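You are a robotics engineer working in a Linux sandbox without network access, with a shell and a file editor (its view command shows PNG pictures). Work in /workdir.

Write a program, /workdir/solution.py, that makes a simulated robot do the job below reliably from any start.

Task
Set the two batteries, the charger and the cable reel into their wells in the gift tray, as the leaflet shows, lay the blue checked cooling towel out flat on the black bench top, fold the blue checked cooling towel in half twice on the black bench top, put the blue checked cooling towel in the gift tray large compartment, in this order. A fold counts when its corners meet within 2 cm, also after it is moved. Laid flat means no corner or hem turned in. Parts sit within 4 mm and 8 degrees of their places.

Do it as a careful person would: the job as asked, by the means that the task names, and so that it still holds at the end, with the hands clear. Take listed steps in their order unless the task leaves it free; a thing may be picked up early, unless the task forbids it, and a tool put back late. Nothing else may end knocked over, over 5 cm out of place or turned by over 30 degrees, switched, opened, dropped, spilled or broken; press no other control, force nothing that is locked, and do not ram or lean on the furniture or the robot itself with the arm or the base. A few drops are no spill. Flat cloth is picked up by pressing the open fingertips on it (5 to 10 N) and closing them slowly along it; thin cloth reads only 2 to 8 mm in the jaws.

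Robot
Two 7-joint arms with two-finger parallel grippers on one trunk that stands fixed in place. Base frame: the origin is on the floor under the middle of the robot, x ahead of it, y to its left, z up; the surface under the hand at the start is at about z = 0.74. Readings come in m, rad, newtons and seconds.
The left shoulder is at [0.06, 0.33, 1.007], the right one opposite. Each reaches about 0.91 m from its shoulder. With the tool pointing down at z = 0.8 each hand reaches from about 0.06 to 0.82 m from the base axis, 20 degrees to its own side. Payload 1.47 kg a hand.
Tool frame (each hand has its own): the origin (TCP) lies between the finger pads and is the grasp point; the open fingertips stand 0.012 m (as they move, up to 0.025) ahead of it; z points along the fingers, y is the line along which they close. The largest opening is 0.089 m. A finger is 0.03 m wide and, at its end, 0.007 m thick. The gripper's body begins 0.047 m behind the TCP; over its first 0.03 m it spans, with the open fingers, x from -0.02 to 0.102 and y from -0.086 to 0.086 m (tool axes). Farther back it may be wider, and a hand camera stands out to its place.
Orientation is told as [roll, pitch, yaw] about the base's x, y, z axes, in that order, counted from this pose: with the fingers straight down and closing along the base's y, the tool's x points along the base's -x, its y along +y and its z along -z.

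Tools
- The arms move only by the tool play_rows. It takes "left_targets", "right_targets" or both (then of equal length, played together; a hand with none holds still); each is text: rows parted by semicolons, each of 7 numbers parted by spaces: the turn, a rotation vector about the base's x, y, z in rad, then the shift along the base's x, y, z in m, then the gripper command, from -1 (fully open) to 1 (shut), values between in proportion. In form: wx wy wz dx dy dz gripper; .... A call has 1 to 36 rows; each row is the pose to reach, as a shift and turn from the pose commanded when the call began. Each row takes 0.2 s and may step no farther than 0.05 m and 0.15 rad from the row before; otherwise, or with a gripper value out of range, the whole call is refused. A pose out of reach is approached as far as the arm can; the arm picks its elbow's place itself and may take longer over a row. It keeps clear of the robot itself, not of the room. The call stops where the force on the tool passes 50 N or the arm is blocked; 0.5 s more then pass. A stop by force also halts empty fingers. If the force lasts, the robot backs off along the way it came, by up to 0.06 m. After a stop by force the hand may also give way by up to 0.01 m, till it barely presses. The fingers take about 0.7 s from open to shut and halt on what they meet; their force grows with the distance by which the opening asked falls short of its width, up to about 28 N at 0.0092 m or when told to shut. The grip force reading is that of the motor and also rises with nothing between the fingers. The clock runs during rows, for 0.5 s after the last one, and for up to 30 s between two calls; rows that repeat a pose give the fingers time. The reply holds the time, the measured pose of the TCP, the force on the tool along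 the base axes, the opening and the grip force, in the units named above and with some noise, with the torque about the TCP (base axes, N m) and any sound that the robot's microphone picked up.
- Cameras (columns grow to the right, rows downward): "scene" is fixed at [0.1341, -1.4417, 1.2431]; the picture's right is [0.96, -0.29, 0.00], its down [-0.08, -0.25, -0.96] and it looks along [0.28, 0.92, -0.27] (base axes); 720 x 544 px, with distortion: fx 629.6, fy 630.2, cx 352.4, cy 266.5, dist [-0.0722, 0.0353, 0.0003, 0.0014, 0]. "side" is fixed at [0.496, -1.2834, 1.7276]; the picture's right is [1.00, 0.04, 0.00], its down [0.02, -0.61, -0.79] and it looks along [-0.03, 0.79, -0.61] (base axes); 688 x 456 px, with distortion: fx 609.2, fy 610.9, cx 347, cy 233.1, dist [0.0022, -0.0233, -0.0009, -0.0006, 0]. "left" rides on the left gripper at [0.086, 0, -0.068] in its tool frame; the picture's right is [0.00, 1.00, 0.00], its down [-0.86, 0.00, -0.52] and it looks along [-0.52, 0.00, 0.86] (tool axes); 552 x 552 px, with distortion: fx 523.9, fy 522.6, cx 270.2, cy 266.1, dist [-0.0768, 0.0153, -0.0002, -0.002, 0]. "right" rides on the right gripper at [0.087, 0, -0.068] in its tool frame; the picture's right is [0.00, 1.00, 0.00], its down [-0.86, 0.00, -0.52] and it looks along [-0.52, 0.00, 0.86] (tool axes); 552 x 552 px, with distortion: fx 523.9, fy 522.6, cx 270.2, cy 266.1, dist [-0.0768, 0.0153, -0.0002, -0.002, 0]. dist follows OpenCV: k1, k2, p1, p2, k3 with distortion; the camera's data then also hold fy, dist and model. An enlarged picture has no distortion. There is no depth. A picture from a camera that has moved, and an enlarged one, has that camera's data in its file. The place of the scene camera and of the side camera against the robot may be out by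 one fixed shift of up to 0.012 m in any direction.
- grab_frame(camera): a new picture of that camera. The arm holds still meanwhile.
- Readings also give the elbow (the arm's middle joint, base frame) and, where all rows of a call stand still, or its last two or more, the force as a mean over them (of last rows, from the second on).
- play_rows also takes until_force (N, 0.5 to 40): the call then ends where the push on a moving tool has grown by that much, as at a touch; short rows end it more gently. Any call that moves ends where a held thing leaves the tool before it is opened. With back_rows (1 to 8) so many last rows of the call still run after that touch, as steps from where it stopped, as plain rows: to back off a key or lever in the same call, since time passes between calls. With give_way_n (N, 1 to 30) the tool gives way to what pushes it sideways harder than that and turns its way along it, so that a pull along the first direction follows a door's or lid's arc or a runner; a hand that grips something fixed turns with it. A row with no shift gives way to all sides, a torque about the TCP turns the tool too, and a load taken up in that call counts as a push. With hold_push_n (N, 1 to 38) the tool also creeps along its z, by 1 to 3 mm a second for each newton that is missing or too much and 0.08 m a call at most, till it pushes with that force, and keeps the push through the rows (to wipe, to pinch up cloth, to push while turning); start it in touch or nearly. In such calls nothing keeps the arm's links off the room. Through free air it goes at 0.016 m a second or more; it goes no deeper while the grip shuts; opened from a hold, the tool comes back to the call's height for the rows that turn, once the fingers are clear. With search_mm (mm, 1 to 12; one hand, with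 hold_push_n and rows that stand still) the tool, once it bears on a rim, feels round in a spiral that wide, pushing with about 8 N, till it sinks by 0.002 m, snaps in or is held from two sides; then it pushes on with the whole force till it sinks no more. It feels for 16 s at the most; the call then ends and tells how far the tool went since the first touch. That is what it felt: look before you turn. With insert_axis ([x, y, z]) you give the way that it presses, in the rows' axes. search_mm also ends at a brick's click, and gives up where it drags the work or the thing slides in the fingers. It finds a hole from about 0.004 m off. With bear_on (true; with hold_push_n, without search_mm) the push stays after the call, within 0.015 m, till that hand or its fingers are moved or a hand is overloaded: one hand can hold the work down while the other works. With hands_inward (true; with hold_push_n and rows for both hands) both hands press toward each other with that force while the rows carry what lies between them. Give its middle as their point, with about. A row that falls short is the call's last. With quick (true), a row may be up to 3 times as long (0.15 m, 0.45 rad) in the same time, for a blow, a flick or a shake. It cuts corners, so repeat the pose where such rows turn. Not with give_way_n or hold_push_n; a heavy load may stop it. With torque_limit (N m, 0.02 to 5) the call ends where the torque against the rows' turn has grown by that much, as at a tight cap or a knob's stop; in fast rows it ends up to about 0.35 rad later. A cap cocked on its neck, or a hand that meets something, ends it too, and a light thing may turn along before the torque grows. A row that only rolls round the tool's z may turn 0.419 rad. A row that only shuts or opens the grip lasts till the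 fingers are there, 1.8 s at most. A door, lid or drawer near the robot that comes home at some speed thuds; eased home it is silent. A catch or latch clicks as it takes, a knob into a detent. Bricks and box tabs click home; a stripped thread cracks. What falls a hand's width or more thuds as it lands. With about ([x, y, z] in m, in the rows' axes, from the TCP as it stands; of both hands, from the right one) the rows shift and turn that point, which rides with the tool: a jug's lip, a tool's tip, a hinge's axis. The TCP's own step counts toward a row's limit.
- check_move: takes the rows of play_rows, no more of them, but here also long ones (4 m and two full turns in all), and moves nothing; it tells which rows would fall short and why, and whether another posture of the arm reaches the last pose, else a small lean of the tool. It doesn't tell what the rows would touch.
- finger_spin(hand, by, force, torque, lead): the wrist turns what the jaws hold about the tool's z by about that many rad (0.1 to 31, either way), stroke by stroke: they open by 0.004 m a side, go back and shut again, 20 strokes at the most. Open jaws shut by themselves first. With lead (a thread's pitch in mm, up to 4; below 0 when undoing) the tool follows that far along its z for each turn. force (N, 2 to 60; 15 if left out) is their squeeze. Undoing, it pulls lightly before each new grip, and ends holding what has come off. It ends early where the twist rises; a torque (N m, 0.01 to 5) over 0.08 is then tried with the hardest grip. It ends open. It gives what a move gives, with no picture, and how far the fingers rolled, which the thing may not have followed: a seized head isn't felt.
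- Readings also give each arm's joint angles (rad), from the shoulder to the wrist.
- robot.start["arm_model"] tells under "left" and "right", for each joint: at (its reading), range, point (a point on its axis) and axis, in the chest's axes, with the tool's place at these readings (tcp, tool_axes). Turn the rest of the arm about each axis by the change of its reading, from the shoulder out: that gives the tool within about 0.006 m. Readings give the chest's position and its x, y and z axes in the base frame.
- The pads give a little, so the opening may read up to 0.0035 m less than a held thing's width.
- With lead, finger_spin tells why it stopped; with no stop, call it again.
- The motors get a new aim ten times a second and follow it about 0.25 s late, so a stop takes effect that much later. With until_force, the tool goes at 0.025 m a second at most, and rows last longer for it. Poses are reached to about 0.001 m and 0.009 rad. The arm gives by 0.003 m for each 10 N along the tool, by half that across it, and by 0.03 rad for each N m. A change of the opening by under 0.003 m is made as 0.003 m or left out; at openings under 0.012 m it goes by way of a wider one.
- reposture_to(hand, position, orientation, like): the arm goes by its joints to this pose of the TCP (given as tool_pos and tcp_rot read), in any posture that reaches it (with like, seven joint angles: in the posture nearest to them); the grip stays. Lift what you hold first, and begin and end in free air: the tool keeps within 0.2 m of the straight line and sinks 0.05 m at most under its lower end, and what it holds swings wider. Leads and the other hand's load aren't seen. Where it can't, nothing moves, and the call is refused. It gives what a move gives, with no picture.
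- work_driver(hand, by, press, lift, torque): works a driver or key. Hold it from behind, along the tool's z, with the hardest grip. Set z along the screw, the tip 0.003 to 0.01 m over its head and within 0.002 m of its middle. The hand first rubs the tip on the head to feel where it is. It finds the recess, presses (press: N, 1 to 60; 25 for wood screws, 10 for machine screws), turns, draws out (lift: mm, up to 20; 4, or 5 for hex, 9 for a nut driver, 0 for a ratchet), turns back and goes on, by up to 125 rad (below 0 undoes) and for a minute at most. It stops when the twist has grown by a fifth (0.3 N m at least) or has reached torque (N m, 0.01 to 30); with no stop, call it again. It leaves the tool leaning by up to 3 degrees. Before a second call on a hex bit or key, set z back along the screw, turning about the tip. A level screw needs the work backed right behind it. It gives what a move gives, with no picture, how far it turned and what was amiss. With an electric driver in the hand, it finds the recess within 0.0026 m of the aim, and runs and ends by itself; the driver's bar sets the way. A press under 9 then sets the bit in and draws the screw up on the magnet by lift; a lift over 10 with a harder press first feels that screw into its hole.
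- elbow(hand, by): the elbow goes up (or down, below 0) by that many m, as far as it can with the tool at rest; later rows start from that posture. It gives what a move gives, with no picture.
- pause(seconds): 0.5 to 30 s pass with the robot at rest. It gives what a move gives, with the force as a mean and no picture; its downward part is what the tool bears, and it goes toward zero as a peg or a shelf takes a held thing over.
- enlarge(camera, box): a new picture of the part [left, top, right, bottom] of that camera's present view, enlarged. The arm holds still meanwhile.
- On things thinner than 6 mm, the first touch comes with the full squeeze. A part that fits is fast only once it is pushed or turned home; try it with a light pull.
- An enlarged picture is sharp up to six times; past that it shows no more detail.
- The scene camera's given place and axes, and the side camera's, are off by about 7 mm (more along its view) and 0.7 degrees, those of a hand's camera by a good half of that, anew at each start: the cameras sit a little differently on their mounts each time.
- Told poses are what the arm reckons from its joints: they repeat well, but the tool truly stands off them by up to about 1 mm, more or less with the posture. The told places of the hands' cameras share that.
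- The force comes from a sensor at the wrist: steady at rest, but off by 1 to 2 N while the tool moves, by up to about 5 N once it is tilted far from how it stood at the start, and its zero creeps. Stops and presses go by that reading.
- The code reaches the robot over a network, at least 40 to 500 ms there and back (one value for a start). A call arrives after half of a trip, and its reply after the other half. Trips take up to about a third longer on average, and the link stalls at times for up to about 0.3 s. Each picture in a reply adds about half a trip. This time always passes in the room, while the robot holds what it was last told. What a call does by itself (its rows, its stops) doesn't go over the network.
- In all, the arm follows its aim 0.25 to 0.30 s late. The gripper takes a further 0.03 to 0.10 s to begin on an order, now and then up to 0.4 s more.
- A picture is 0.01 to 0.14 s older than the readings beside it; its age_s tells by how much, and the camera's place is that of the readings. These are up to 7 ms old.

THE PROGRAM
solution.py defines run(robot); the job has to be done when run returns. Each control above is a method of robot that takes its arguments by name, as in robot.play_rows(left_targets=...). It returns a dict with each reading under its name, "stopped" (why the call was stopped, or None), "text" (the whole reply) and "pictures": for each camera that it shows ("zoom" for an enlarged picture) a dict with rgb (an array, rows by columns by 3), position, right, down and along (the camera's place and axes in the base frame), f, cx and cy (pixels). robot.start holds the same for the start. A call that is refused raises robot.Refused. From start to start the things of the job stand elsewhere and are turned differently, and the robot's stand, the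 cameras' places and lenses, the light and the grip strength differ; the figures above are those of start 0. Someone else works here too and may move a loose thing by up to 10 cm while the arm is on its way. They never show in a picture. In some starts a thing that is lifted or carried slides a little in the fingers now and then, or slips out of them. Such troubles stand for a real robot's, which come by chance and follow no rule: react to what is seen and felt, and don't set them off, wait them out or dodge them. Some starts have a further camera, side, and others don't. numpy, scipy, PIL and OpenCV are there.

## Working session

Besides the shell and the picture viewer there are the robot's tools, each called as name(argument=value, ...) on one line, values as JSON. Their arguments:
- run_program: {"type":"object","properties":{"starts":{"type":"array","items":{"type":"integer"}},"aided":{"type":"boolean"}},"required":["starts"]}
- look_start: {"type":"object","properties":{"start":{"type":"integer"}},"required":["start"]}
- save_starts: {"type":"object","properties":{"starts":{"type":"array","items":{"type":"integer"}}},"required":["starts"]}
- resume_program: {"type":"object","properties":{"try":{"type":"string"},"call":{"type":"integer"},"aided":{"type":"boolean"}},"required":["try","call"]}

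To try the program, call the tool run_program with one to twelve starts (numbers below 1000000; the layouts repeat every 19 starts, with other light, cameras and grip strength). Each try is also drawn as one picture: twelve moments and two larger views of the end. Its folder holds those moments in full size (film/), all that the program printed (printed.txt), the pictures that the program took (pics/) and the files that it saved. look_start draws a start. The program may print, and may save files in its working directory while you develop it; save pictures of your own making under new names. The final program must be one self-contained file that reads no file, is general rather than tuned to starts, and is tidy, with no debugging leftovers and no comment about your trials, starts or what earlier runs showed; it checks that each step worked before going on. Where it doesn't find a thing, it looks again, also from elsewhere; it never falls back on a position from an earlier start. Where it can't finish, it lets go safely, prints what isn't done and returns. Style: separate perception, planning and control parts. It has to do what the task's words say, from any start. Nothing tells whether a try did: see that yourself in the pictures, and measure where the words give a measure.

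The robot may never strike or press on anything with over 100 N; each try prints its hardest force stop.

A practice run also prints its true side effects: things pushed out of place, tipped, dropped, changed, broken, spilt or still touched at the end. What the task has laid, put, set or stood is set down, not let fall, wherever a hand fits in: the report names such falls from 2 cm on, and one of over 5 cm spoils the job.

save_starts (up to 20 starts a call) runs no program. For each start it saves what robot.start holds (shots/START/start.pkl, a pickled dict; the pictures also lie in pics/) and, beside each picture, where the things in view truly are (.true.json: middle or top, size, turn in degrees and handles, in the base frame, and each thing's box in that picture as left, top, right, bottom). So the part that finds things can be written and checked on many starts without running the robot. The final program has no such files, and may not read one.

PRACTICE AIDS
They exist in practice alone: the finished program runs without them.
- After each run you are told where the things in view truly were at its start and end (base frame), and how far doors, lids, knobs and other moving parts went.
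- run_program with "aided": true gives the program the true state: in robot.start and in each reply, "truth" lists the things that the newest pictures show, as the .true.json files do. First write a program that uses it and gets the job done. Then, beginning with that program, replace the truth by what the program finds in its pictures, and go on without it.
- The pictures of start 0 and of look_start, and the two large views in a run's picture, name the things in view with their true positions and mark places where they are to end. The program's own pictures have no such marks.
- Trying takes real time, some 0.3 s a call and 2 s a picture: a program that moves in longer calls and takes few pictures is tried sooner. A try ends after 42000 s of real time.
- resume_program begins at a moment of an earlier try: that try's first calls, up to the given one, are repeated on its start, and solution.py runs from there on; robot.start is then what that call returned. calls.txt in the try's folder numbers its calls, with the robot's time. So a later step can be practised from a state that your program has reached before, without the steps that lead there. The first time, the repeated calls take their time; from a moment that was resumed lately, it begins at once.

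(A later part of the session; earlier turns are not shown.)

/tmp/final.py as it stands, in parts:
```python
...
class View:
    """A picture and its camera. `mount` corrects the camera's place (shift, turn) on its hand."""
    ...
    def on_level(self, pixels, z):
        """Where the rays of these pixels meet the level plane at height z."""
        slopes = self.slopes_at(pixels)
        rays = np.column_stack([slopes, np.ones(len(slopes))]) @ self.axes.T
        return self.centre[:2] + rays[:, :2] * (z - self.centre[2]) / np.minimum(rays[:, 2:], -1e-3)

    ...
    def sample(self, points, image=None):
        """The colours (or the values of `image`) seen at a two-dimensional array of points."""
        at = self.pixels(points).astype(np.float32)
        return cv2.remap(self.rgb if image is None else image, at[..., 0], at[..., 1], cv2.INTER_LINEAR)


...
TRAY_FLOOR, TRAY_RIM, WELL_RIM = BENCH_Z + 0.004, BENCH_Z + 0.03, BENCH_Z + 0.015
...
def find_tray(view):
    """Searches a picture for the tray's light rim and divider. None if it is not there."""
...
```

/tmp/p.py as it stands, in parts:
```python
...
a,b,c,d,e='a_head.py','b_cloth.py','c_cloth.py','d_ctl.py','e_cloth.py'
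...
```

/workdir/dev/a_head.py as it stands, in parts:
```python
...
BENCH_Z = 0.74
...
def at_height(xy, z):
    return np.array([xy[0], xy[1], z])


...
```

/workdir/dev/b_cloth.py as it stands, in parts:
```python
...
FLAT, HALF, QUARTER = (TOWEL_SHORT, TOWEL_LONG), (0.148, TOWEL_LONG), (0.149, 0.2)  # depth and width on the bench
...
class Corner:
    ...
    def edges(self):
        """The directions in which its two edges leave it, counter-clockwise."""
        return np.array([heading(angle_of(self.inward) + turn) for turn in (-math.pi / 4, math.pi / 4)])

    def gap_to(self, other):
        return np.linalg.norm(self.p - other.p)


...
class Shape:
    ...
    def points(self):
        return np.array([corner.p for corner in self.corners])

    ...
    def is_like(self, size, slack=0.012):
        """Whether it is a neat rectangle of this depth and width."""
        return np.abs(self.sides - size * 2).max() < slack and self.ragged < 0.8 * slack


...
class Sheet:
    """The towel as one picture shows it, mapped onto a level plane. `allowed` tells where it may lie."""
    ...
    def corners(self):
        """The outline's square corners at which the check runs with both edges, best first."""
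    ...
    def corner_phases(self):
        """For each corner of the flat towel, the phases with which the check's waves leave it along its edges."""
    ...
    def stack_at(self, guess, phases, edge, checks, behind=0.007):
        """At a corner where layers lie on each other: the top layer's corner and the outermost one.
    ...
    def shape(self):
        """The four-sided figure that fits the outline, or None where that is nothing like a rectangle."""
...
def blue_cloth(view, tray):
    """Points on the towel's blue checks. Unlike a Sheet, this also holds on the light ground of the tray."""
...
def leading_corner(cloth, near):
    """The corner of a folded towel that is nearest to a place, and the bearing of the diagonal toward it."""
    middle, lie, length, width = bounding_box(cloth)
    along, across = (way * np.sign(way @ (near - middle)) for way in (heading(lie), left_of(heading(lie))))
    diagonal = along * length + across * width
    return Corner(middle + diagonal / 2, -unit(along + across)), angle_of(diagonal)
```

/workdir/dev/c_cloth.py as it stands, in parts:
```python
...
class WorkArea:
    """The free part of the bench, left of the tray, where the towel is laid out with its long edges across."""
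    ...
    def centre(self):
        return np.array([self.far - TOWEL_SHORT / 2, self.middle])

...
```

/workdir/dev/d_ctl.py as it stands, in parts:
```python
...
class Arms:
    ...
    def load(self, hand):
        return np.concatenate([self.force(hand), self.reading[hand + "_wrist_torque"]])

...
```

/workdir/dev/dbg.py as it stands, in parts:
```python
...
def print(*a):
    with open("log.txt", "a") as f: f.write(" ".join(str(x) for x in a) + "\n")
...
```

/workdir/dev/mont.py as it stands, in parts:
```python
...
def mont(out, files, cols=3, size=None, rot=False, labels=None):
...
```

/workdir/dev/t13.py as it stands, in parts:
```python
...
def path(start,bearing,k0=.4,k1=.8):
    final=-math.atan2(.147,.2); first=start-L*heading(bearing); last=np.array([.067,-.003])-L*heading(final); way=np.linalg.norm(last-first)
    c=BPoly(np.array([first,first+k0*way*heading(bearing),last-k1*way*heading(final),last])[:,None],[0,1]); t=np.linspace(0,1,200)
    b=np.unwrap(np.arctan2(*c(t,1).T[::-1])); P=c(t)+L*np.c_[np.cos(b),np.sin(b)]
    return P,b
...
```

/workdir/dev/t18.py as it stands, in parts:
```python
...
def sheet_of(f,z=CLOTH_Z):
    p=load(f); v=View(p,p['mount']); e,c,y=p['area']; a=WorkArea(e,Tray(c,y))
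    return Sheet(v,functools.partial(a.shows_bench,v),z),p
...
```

```bash
cd /workdir/dev; cat > u.py <<'E'
"""helpers for unaided runs: pictures from pics/"""
from env import *
import json,re
def pics(run):
    r,s=run.split('s'); return sorted(f for f in glob.glob('/workdir/runs/%s_start%s/pics/*.png'%(r,s)) if not os.path.basename(f).startswith('000'))
def pic(f):
    p=json.load(open(f[:-4]+'.json')); p['rgb']=cv2.imread(f)[...,::-1].copy(); return p
def num(f): return int(os.path.basename(f).split('_')[0])
def view(f): return View(pic(f),np.zeros(6))
def plan(f,half=.15,N=380,z=.745,c=None):
    v=view(f); c=v.on_level(v.middle,z)[0] if c is None else c
    g=(np.arange(N)-N/2)*2*half/N; X,Y=np.meshgrid(c[0]-g,c[1]-g,indexing='ij')
    return np.clip(v.sample(np.dstack([X,Y,np.full(X.shape,z)]))[...,::-1],0,255).astype(np.uint8).copy()
if __name__=='__main__':
    # u.py COLS SIZE HALF run:nums|a-b   (HALF 0 = raw)
    ims=[];lab=[]; half=float(sys.argv[3])
    for a in sys.argv[4:]:
        run,nums=a.split(':'); F={num(f):f for f in pics(run)}
        for t in nums.split(','):
            lo,_,hi=t.partition('-')
            for n in range(int(lo),int(hi or lo)+1):
                if n in F: ims.append(plan(F[n],half,int(sys.argv[2])) if half else cv2.imread(F[n])); lab.append('%s:%d'%(run[4:],n))
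    mont('/workdir/v/a.jpg',ims,int(sys.argv[1]),int(sys.argv[2]),labels=lab)
E
cat > u1.py <<'E'
"""u1.py RUN STARTS: list pictures by kind (camera distance), with towel area"""
from u import *
for s in sys.argv[2:]:
    run=sys.argv[1]+'s'+s; out=[]
    calls=[l.split() for l in open('/workdir/runs/%s_start%s/calls.txt'%(sys.argv[1],s))]; grabs=[c for c in calls if c[3]=='grab_frame']
    for f,g in zip(pics(run),grabs):
        v=view(f); c=v.on_level(v.middle,BENCH_Z)[0]; d=np.linalg.norm(v.centre-at_height(c,BENCH_Z))
        if num(f)<25: continue
        k={52:'F',40:'Q0',36:'q',38:'T',46:'s',45:'k'}.get(round(d*100),'.')
        out.append(k if k in '.s' else ' %s%d(%s)'%(k,num(f),g[0]) if k in('Q0','T') else ' %s%d'%(k,num(f)))
    print(s,''.join(out),'\n')
E
python3 u1.py 098 103 104 105 106 107 108 109 110 111 112 113 114
```

```text
103 ............ k61............ k149 F156 F161.s.s. F243 F274.. F310 F325. Q0345(302) q372 q382. k397. T426(378) q428 

104 ............ k60...... F1001. F1026 F1029. F1055 F1058. F1082 F1085..s..s F1136 F1139.s..s F1193.s.s. F1266 F1288.... F1330. F1345.. Q01364(437)... k158 k160 k162 F169 F172.s.s. F249 F281.. F317 F332. Q0352(694) q380 q391. k406. T432(761) T439(790) q441 k445 F467 F470.s. F522.s.s F578.s.s F633.s.s F690.. F733 F755.. F795 F816.. F853 F856 F871 F885 F899 F913 F926 k929 F948.s. 

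105 ............ k60....... F1030.. F1066 F1095.... F1129 F1143. Q01171(149) q1197. q1206. k1221. T1247(191). T1254(213) q1256............. k216 F221 F224.s.s F285.s.s. F363 F377.. F412 F427. Q0455(643) q483 q492 q502 F505 k508 F528.s.s F593.s.s. F665 F696.. F734 F755.. F790 F805. Q0824(970) q851. k865. T894(1060) T901(1074) q903 k906 F928.s.s F987.. 

106 ............ k62............... k159 F165.s.s. F243 F257.. F303 F318. Q0338(292) q365 q374. k389. T415(365) T423(372) q425 

107 ............. k63...... F1003. Q01023(91) q1048 q1057. k1072.. T1107(125) T1118(135). q1120........ k164 F170 F175.s.s F236.. F279 F293.. F328 F343. Q0363(442) q390 q399. k414. T444(511) q446 k450 F472.s.s F529.. F566 F580.. F623 F638. Q0658(714) q683. k698. T727(774) q729 k732 F753.s.s F815.s.s F867.s.s. F942 F955.. F989 

108 ............ k62...... T1000(87) q1002 k1005 F1026 F1029.s. F1084..s..s F1138.. F1179. F1192.. F1223 F1237. Q01256(339) q1283. k1297.. T1326(402) q1328.. k150 F156 F159.s. F214.. F250 F265. Q0286(566) q314. k329. T358(648) q360 k363 F385.s.s F446.s.s F501.s.s F561.s.s F615.. F656 F669.. F707 F710 F713.. F750 F779.. F817 F839.. F882 F896. Q0916(1186) q943 q952. k966. T993(1257) 

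109 ............ k60............ k150 F157.s.s F220.. F265.. F300 F315. Q0335(291) q362 q371. k386. T415(366) T422(373) q424 

110 ........... k59...... F1007.. F1044 F1057. F1060... F1099. F1120.... F1153 F1167 F1180 F1194 F1207. F1220 k1223 F1242. F1267 F1270. F1294 F1297. F1321 F1324. F1347. F1350.. F1374.s.s.. F1446 F1460.. F1502 F1516. Q01536(640) k154 F160 F163.s.s F229.. F270.. F310 F324.. F361 F364 F367.. F405.. F444 F466 F480.. F517 F520 F535 F550 F564 F579 F593 k597 F616.s.s F676.s.s. F749 F763.. F797 F811. Q0830(1283) F833 k836 F856.s.s. F928.. F969.. 

111 ............. k65............ k153 k156 k158 F164. F188 F191. F217 F221. F246 F249. F274 F277. F315.s.s F376.. F414 F427.. F461 F476. Q0496(444) q523. k538. T570(515) q572 

112 ........... k61................ k158 k160 k162 F168.s.s F224.s.s. F299.s. F347.. F392 F405.. F440 F455. Q0475(424) q502. k517. T548(494) q550 

113 ......... k57............ k148 F154.s.s. F232 F235.s.s F298.. F342.. F382 F385 F400 F415. Q0435(384) q461. k476. T504(450) T516(461) q518 k521 F545.s.s F604.s. F652.s.s F706.. F743.. F793 F806.. F842 F856. Q0884(818) q910. k924. T952(885) T964(896) q966 

114 ............ k60.... k88..... k116..... k144..... k171.... k213 k215 k217 F223 F226.s.s F283.. F324 F347.. F381 F396. Q0415(367) q443. k458. T494(442) q496 
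```

```bash
cd /workdir/dev; sed -i "s/if not os.path.basename(f).startswith('000'))/if not os.path.basename(f).startswith('000'))/; s/return sorted(f for f in glob.glob('\/workdir\/runs\/%s_start%s\/pics\/\*.png'%(r,s)) if not os.path.basename(f).startswith('000'))/return sorted((f for f in glob.glob('\/workdir\/runs\/%s_start%s\/pics\/*.png'%(r,s)) if num(f)),key=num)/" u.py; python3 u1.py 098 104 105 107 108 110 113;  python3 u.py 4 380 .16 098s104:391,432,439 098s105:851,894,901 098s107:399,444,683,727 098s108:314,358,952,993,1000 098s113:504
```

```text
104 ............ k60................ k158 k160 k162 F169 F172.s.s. F249 F281.. F317 F332. Q0352(307) q380 q391. k406. T432(383) T439(390) q441 k445 F467 F470.s. F522.s.s F578.s.s F633.s.s F690.. F733 F755.. F795 F816.. F853 F856 F871 F885 F899 F913 F926 k929 F948.s. F1001. F1026 F1029. F1055 F1058. F1082 F1085.s.s F1136 F1139.s.s F1193.s.s. F1266 F1288.. F1330 F1345. Q01364(1291) 

105 ............ k60........................ k216 F221 F224.s.s F285.s.s. F363 F377.. F412 F427. Q0455(406) q483 q492 q502 F505 k508 F528.s.s F593.s.s. F665 F696.. F734 F755.. F790 F805. Q0824(762) q851. k865. T894(830) T901(837) q903 k906 F928.s.s F987.. F1030.. F1066 F1095.. F1129 F1143. Q01171(1101) q1197 q1206. k1221. T1247(1176) T1254(1183) q1256 

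107 ............. k63................ k164 F170 F175.s.s F236.. F279 F293.. F328 F343. Q0363(317) q390 q399. k414. T444(394) q446 k450 F472.s.s F529.. F566 F580.. F623 F638. Q0658(599) q683. k698. T727(666) q729 k732 F753.s.s F815.s.s F867.s.s. F942 F955.. F989 F1003. Q01023(955) q1048 q1057. k1072. T1107(1038) T1118(1049) q1120 

108 ............ k62............ k150 F156 F159.s. F214.. F250 F265. Q0286(246) q314. k329. T358(313) q360 k363 F385.s.s F446.s.s F501.s.s F561.s.s F615.. F656 F669.. F707 F710 F713.. F750 F779.. F817 F839.. F882 F896. Q0916(852) q943 q952. k966. T993(927) T1000(934) q1002 k1005 F1026 F1029.s. F1084.s.s F1138.. F1179 F1192.. F1223 F1237. Q01256(1186) q1283. k1297. T1326(1255) q1328 

110 ........... k59............... k154 F160 F163.s.s F229.. F270.. F310 F324.. F361 F364 F367.. F405.. F444 F466 F480.. F517 F520 F535 F550 F564 F579 F593 k597 F616.s.s F676.s.s. F749 F763.. F797 F811. Q0830(768) F833 k836 F856.s.s. F928.. F969.. F1007.. F1044 F1057 F1060.. F1099 F1120.. F1153 F1167 F1180 F1194 F1207 F1220 k1223 F1242. F1267 F1270. F1294 F1297. F1321 F1324. F1347 F1350. F1374.s.s. F1446 F1460.. F1502 F1516. Q01536(1461) 

113 ......... k57............ k148 F154.s.s. F232 F235.s.s F298.. F342.. F382 F385 F400 F415. Q0435(384) q461. k476. T504(450) T516(461) q518 k521 F545.s.s F604.s. F652.s.s F706.. F743.. F793 F806.. F842 F856. Q0884(818) q910. k924. T952(885) T964(896) q966 
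```

View /workdir/v/a.jpg

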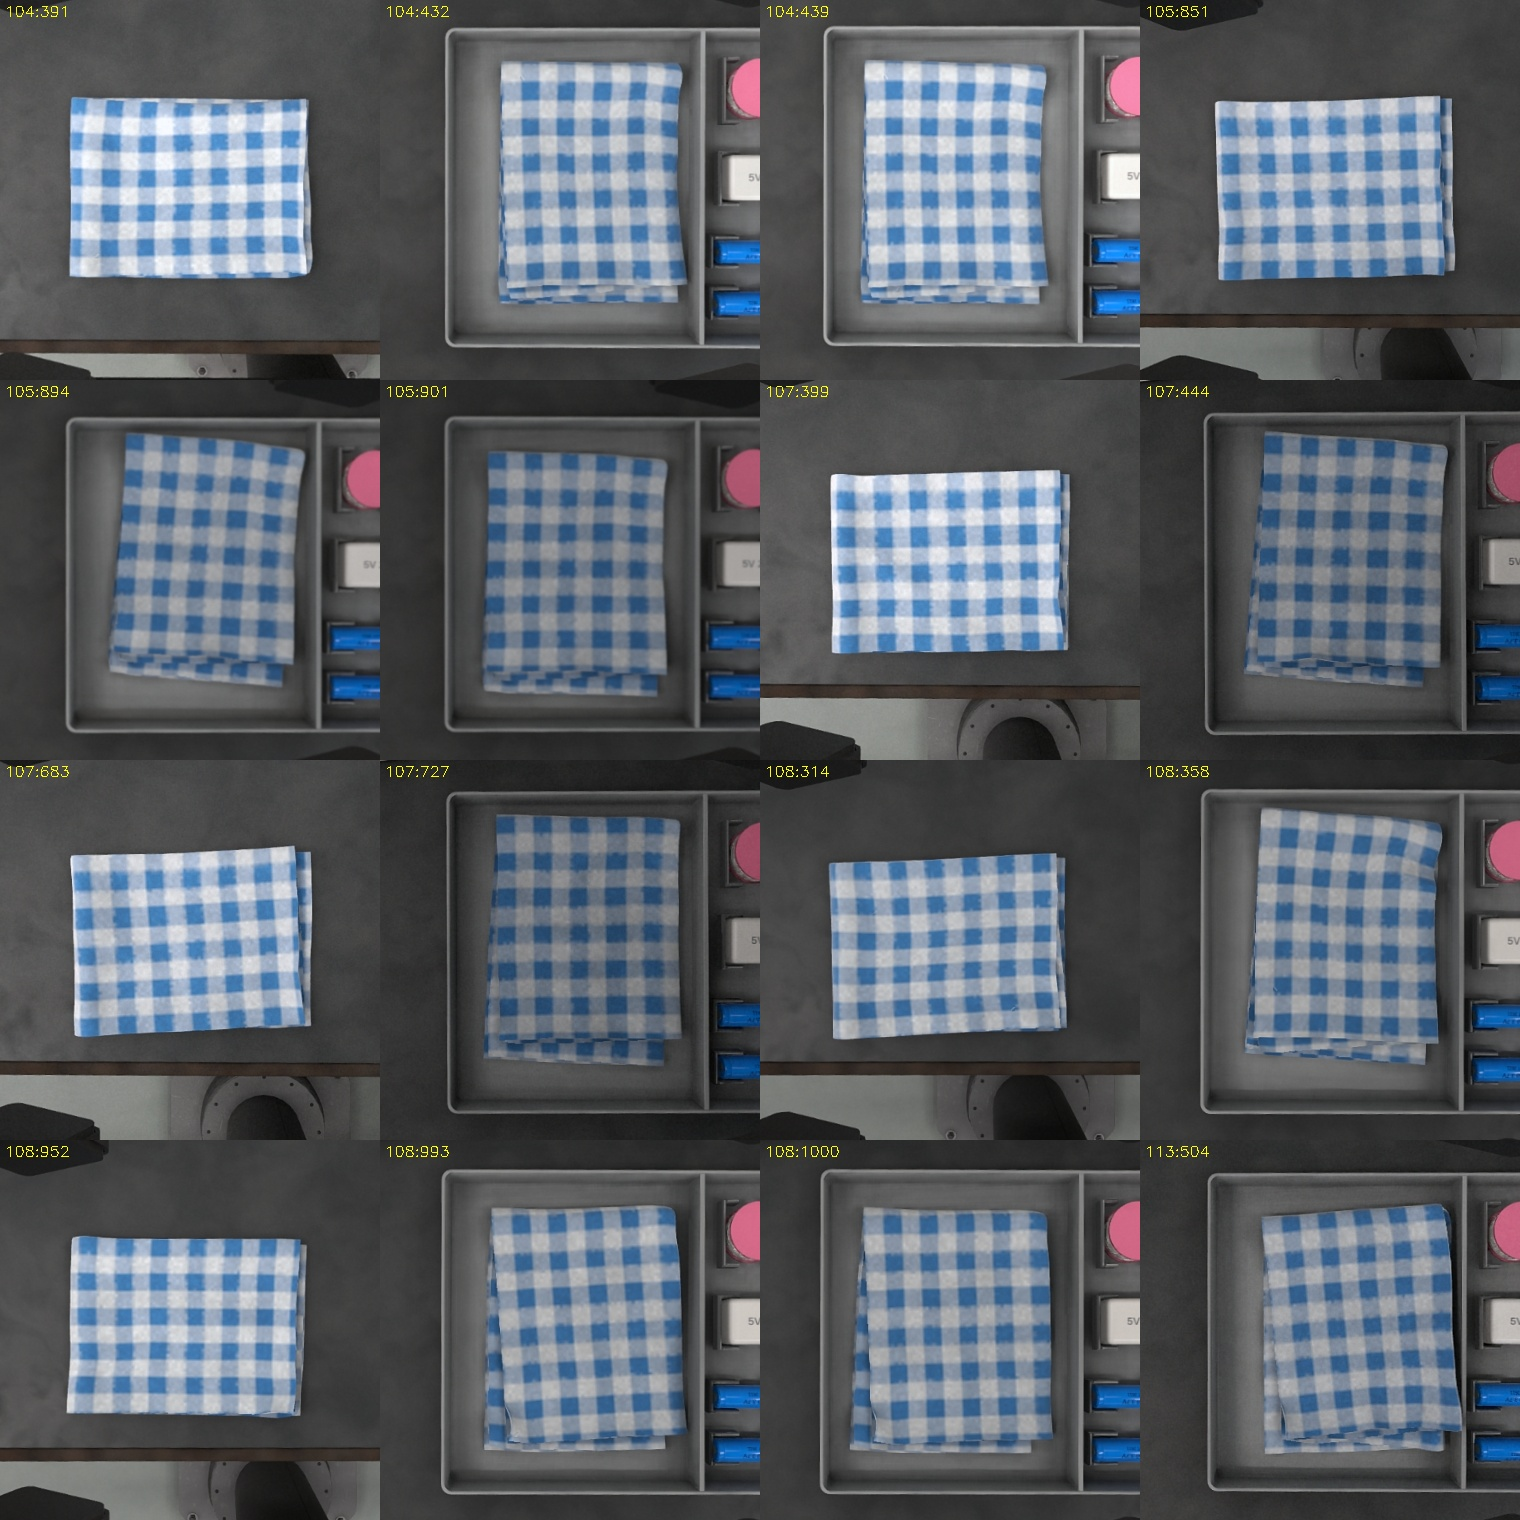

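```bash
cd /workdir/dev; cat > u2.py <<'E'
"""u2.py RUN STARTS: flap offset (across, along) on the bench and in the tray"""
from u import *
from t18 import sheet_of
mm = lambda v: (np.asarray(v) * 1000).round().astype(int)
sh,_=sheet_of(glob.glob('/workdir/runs/095_start75/snap_041_*')[0]); PH=sh.corner_phases()
def kind(v):
    c=v.on_level(v.middle,BENCH_Z)[0]; return {52:'F',40:'Q0',36:'q',38:'T',46:'s',45:'k'}.get(round(100*np.linalg.norm(v.centre-at_height(c,BENCH_Z))),'.')
def edge_ok(v): return lambda P: np.ones(P.shape[:2],bool)
if __name__=='__main__':
  for s in sys.argv[2:]:
    run=sys.argv[1]+'s'+s; F=pics(run); V=[view(f) for f in F]; K=[kind(v) for v in V]
    calls=[l.split() for l in open('/workdir/runs/%s_start%s/calls.txt'%(sys.argv[1],s))]; G=[int(c[0]) for c in calls if c[3]=='grab_frame']; T=[float(c[1]) for c in calls]
    tray=ph=None; out=''
    for i,(f,v,k) in enumerate(zip(F,V,K)):
        if k=='k' and (t:=find_tray(v)): tray=t
        if k=='F':
            a=WorkArea(tray.centre[0]-.24,tray); S=Sheet(v,functools.partial(a.shows_bench,v))
            if S.shape and S.shape.is_like(FLAT,.016): ph=S.corner_phases()
        if k=='Q0': print(s,out) if out else 0; out='Q%d'%num(f)
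        if k=='q' and K[i-1]!='T':
            S=Sheet(v,functools.partial(a.shows_bench,v),BENCH_Z+.006)
            if S.shape: top,outer=S.stack_at(S.shape.corners[0],ph[3][::-1],1,3); out+=' %s'%mm(outer.edges@(top.p-outer.p))
        if k=='T' and K[i-1]!='T': out+=' | tow %d calls %.0fs'%(G[i]-G[i-1],T[G[i]-1]-T[G[i-1]-1])+' dts '+' '.join('%.1f'%x for x in np.diff(T[G[i-1]-1:G[i]])[3:-12])
        if k=='q' and K[i-1]=='T':
            seen=blue_cloth(V[i-1],tray); corner,_=leading_corner(seen,tray.points([-0.2,0.2,0.])[:2])
            S=Sheet(v,functools.partial(a.shows_bench,v),TRAY_FLOOR+.006); top,outer=S.stack_at(corner,ph[3][::-1],1,4); out+=' | tray %s g%d'%(mm(outer.edges@(top.p-outer.p)),mm(top.gap_to(outer)))
    print(s,out)
E
python3 u2.py 098 103 104 105 106 107 108 109 110 111 112 113 114; cd ../runs; for d in 096_start* 097_start*; do awk -v d=$d '/^align/{a=$0} /^in tray/{sub(/.*show/,"",a); print d, "bench show",a,"tray",$4,$5,$6}' $d/log.txt; done | cut -c1-70
```

```text
103 Q345 [ 1 10] [4 4] | tow 24 calls 45s dts 1.5 1.9 0.9 5.7 1.7 1.8 1.9 2.1 1.9 | tray [3 3] g5
104 Q352 [ 1 11] [6 5] | tow 21 calls 34s dts 1.9 1.0 1.5 1.3 1.7 1.7 | tray [ 7 15] g17
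104 Q1364
105 Q455 [-1  4] [-1 15] [ 5 14]
105 Q824 [2 8] | tow 24 calls 43s dts 1.5 1.5 1.9 1.0 5.7 1.6 1.8 1.5 1.5 | tray [ 6 16] g17
105 Q1171 [7 8] [4 5] | tow 22 calls 45s dts 1.6 1.9 0.9 5.7 1.7 2.0 1.5 | tray [ 8 11] g13
106 Q338 [-1 15] [7 7] | tow 21 calls 37s dts 2.1 1.1 1.3 1.5 1.9 1.8 | tray [7 7] g10
107 Q363 [3 6] [2 5] | tow 25 calls 45s dts 1.5 1.5 1.6 1.9 1.0 5.7 1.3 1.9 2.1 2.0 | tray [12 13] g18
107 Q658 [5 5] | tow 24 calls 43s dts 1.6 1.5 1.9 1.0 1.9 1.1 3.0 2.3 2.9 | tray [14 18] g23
107 Q1023 [ 1 16] [6 3] | tow 31 calls 54s dts 1.6 1.9 0.9 1.6 2.1 2.1 1.6 1.3 1.6 2.4 1.0 5.7 1.3 2.1 1.6 1.5 | tray [ 2 10] g10
108 Q286 [3 6] | tow 23 calls 41s dts 1.4 1.5 2.0 1.0 5.7 1.6 1.7 1.5 | tray [ 7 17] g19
108 Q916 [1 2] [5 3] | tow 22 calls 34s dts 1.9 0.8 1.5 1.1 1.9 1.6 1.8 | tray [20  7] g21
108 Q1256 [2 5] | tow 25 calls 38s dts 1.5 1.5 1.5 1.9 0.8 1.5 1.2 2.0 1.7 1.4 | tray [1 8] g8
109 Q335 [2 9] [3 7] | tow 23 calls 40s dts 1.5 1.4 1.9 0.9 1.2 1.7 1.9 1.4 | tray [7 6] g9
110 Q830
110 Q1536
111 Q496 [2 7] | tow 27 calls 45s dts 1.5 1.6 2.5 0.9 1.6 1.3 1.7 2.1 2.1 2.0 2.1 2.2 | tray [2 6] g7
112 Q475 [2 6] | tow 26 calls 44s dts 1.4 1.5 1.4 1.8 0.8 5.7 1.1 1.9 1.8 2.3 1.8 | tray [2 5] g5
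113 Q435 [3 3] | tow 23 calls 35s dts 1.4 1.8 0.8 1.4 1.6 1.7 1.4 2.0 | tray [16 13] g20
113 Q884 [1 6] | tow 24 calls 40s dts 1.5 1.8 0.8 5.6 1.5 1.8 1.6 1.8 2.0 | tray [ 3 12] g12
114 Q415 [4 3] | tow 31 calls 50s dts 1.5 1.9 0.9 1.3 1.6 2.1 1.5 1.3 1.5 1.9 1.1 1.7 1.0 1.8 1.6 2.1 | tray [11 10] g15
096_start79 bench show  [-4 -1]) tray [2 2] 1.442
096_start81 bench show  [-2 -5]) tray [2 4] 1.439
096_start82 bench show  [-2 -6]) tray [1 3] 1.453
096_start83 bench show  [-4 -4]) tray [6 6] 1.443
096_start84 bench show  [-5 -1]) tray [2 3] 1.448
096_start87 bench show  [-2 -3]) tray [0 4] 1.450
096_start88 bench show  [ -2 -10]) tray [3 4] 1.450
096_start89 bench show  [-1 -5]) tray [1 5] 1.455
096_start90 bench show  [-2 -3]) tray [ 1 -1]
097_start100 bench show  [-5 -4]) tray [6 3] 1.439
097_start100 bench show  [-6 -1]) tray [4 1] 1.370
097_start101 bench show  [-3 -2]) tray [ 4 10]
097_start91 bench show  [-3 -5]) tray [4 7] 1.432
097_start91 bench show  [-4 -5]) tray [2 5] 1.453
097_start92 bench show  [-4 -4]) tray [ 6 14]
097_start92 bench show  [-5  0]) tray [9 0] 1.427
097_start93 bench show  [-2 -5]) tray [5 7] 1.441
097_start94 bench show  [-3 -6]) tray [3 4] 1.361
097_start95 bench show  [-3 -5]) tray [-4 11] 1.273
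097_start95 bench show  [-3 -7]) tray [13 12] 1.449
097_start95 bench show  [-4 -5]) tray [4 6] 1.451
097_start96 bench show  [-5 -5]) tray [10 5] 1.446
097_start97 bench show  [-2 -3]) tray [2 5] 1.446
097_start97 bench show  [-3 -2]) tray [18 8] 1.426
097_start99 bench show  [-1 -3]) tray [8 5] 1.437
```

```bash
cd /workdir; ls; ls dev | head -100; wc -l solution.py dev/*.py | tail -80; diff solution.py runs/098_start103/solution.py && echo same
```

```text
__pycache__
dev
pics
runs
shots
solution.py
start0
v
_st.py
a_head.py
b_cloth.py
b_see.py
b_tray.py
base0.py
c_cloth.py
c_ctl.py
c_plan.py
cz.py
d_ctl.py
dbg.py
dbg2.py
e1.py
e_cloth.py
e_parts.py
env.py
lay.py
ld.py
lg.sh
lint.py
mix.py
mk.sh
mkf.py
mkr.py
mock.py
mont.py
mounts.pkl
old
pl.sh
raw.py
states.pkl
sub.py
sum.sh
t1.py
t10.py
t11.py
t12.py
t13.py
t14.py
t15.py
t16.py
t17.py
t18.py
t19.py
t2.py
t20.py
t21.py
t22.py
t23.py
t24.py
t25.py
t26.py
t27.py
t28.py
t29.py
t3.py
t30.py
t31.py
t32.py
t33.py
t34.py
t35.py
t36.py
t37.py
t38.py
t39.py
t4.py
t5.py
t6.py
t7.py
t8.py
t9.py
u.py
u1.py
u2.py
x1.py
x10.py
x11.py
x12.py
x13.py
x14.py
x15.py
x16.py
x17.py
x18.py
x19.py
x2.py
x20.py
x21.py
x22.py
x23.py
x24.py
x3.py
x4.py
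x5.py
x6.py
x7.py
x8.py
x9.py
   310 dev/e_parts.py
    28 dev/env.py
     7 dev/lay.py
    28 dev/ld.py
    35 dev/lint.py
    10 dev/mix.py
     6 dev/mkf.py
    22 dev/mkr.py
    46 dev/mock.py
    18 dev/mont.py
     8 dev/raw.py
     4 dev/sub.py
    15 dev/t1.py
     4 dev/t10.py
    14 dev/t11.py
    15 dev/t12.py
    21 dev/t13.py
    10 dev/t14.py
     7 dev/t15.py
    15 dev/t16.py
    16 dev/t17.py
    37 dev/t18.py
    21 dev/t19.py
    14 dev/t2.py
     9 dev/t20.py
    12 dev/t21.py
    17 dev/t22.py
    18 dev/t23.py
    16 dev/t24.py
    12 dev/t25.py
    26 dev/t26.py
     8 dev/t27.py
    21 dev/t28.py
    16 dev/t29.py
    20 dev/t3.py
     8 dev/t30.py
    30 dev/t31.py
    29 dev/t32.py
    29 dev/t33.py
    21 dev/t34.py
    26 dev/t35.py
    16 dev/t36.py
    11 dev/t37.py
    25 dev/t38.py
    25 dev/t39.py
    24 dev/t4.py
    15 dev/t5.py
    11 dev/t6.py
    15 dev/t7.py
    16 dev/t8.py
    12 dev/t9.py
    23 dev/u.py
    11 dev/u1.py
    27 dev/u2.py
     8 dev/x1.py
    21 dev/x10.py
    43 dev/x11.py
    44 dev/x12.py
     8 dev/x13.py
    46 dev/x14.py
    38 dev/x15.py
     7 dev/x16.py
    22 dev/x17.py
    22 dev/x18.py
    30 dev/x19.py
    20 dev/x2.py
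    17 dev/x20.py
    53 dev/x21.py
    23 dev/x22.py
    22 dev/x23.py
    10 dev/x24.py
    10 dev/x3.py
     8 dev/x4.py
    34 dev/x5.py
    24 dev/x6.py
    30 dev/x7.py
     7 dev/x8.py
    27 dev/x9.py
    26 dev/xlib.py
  6521 total
same
```

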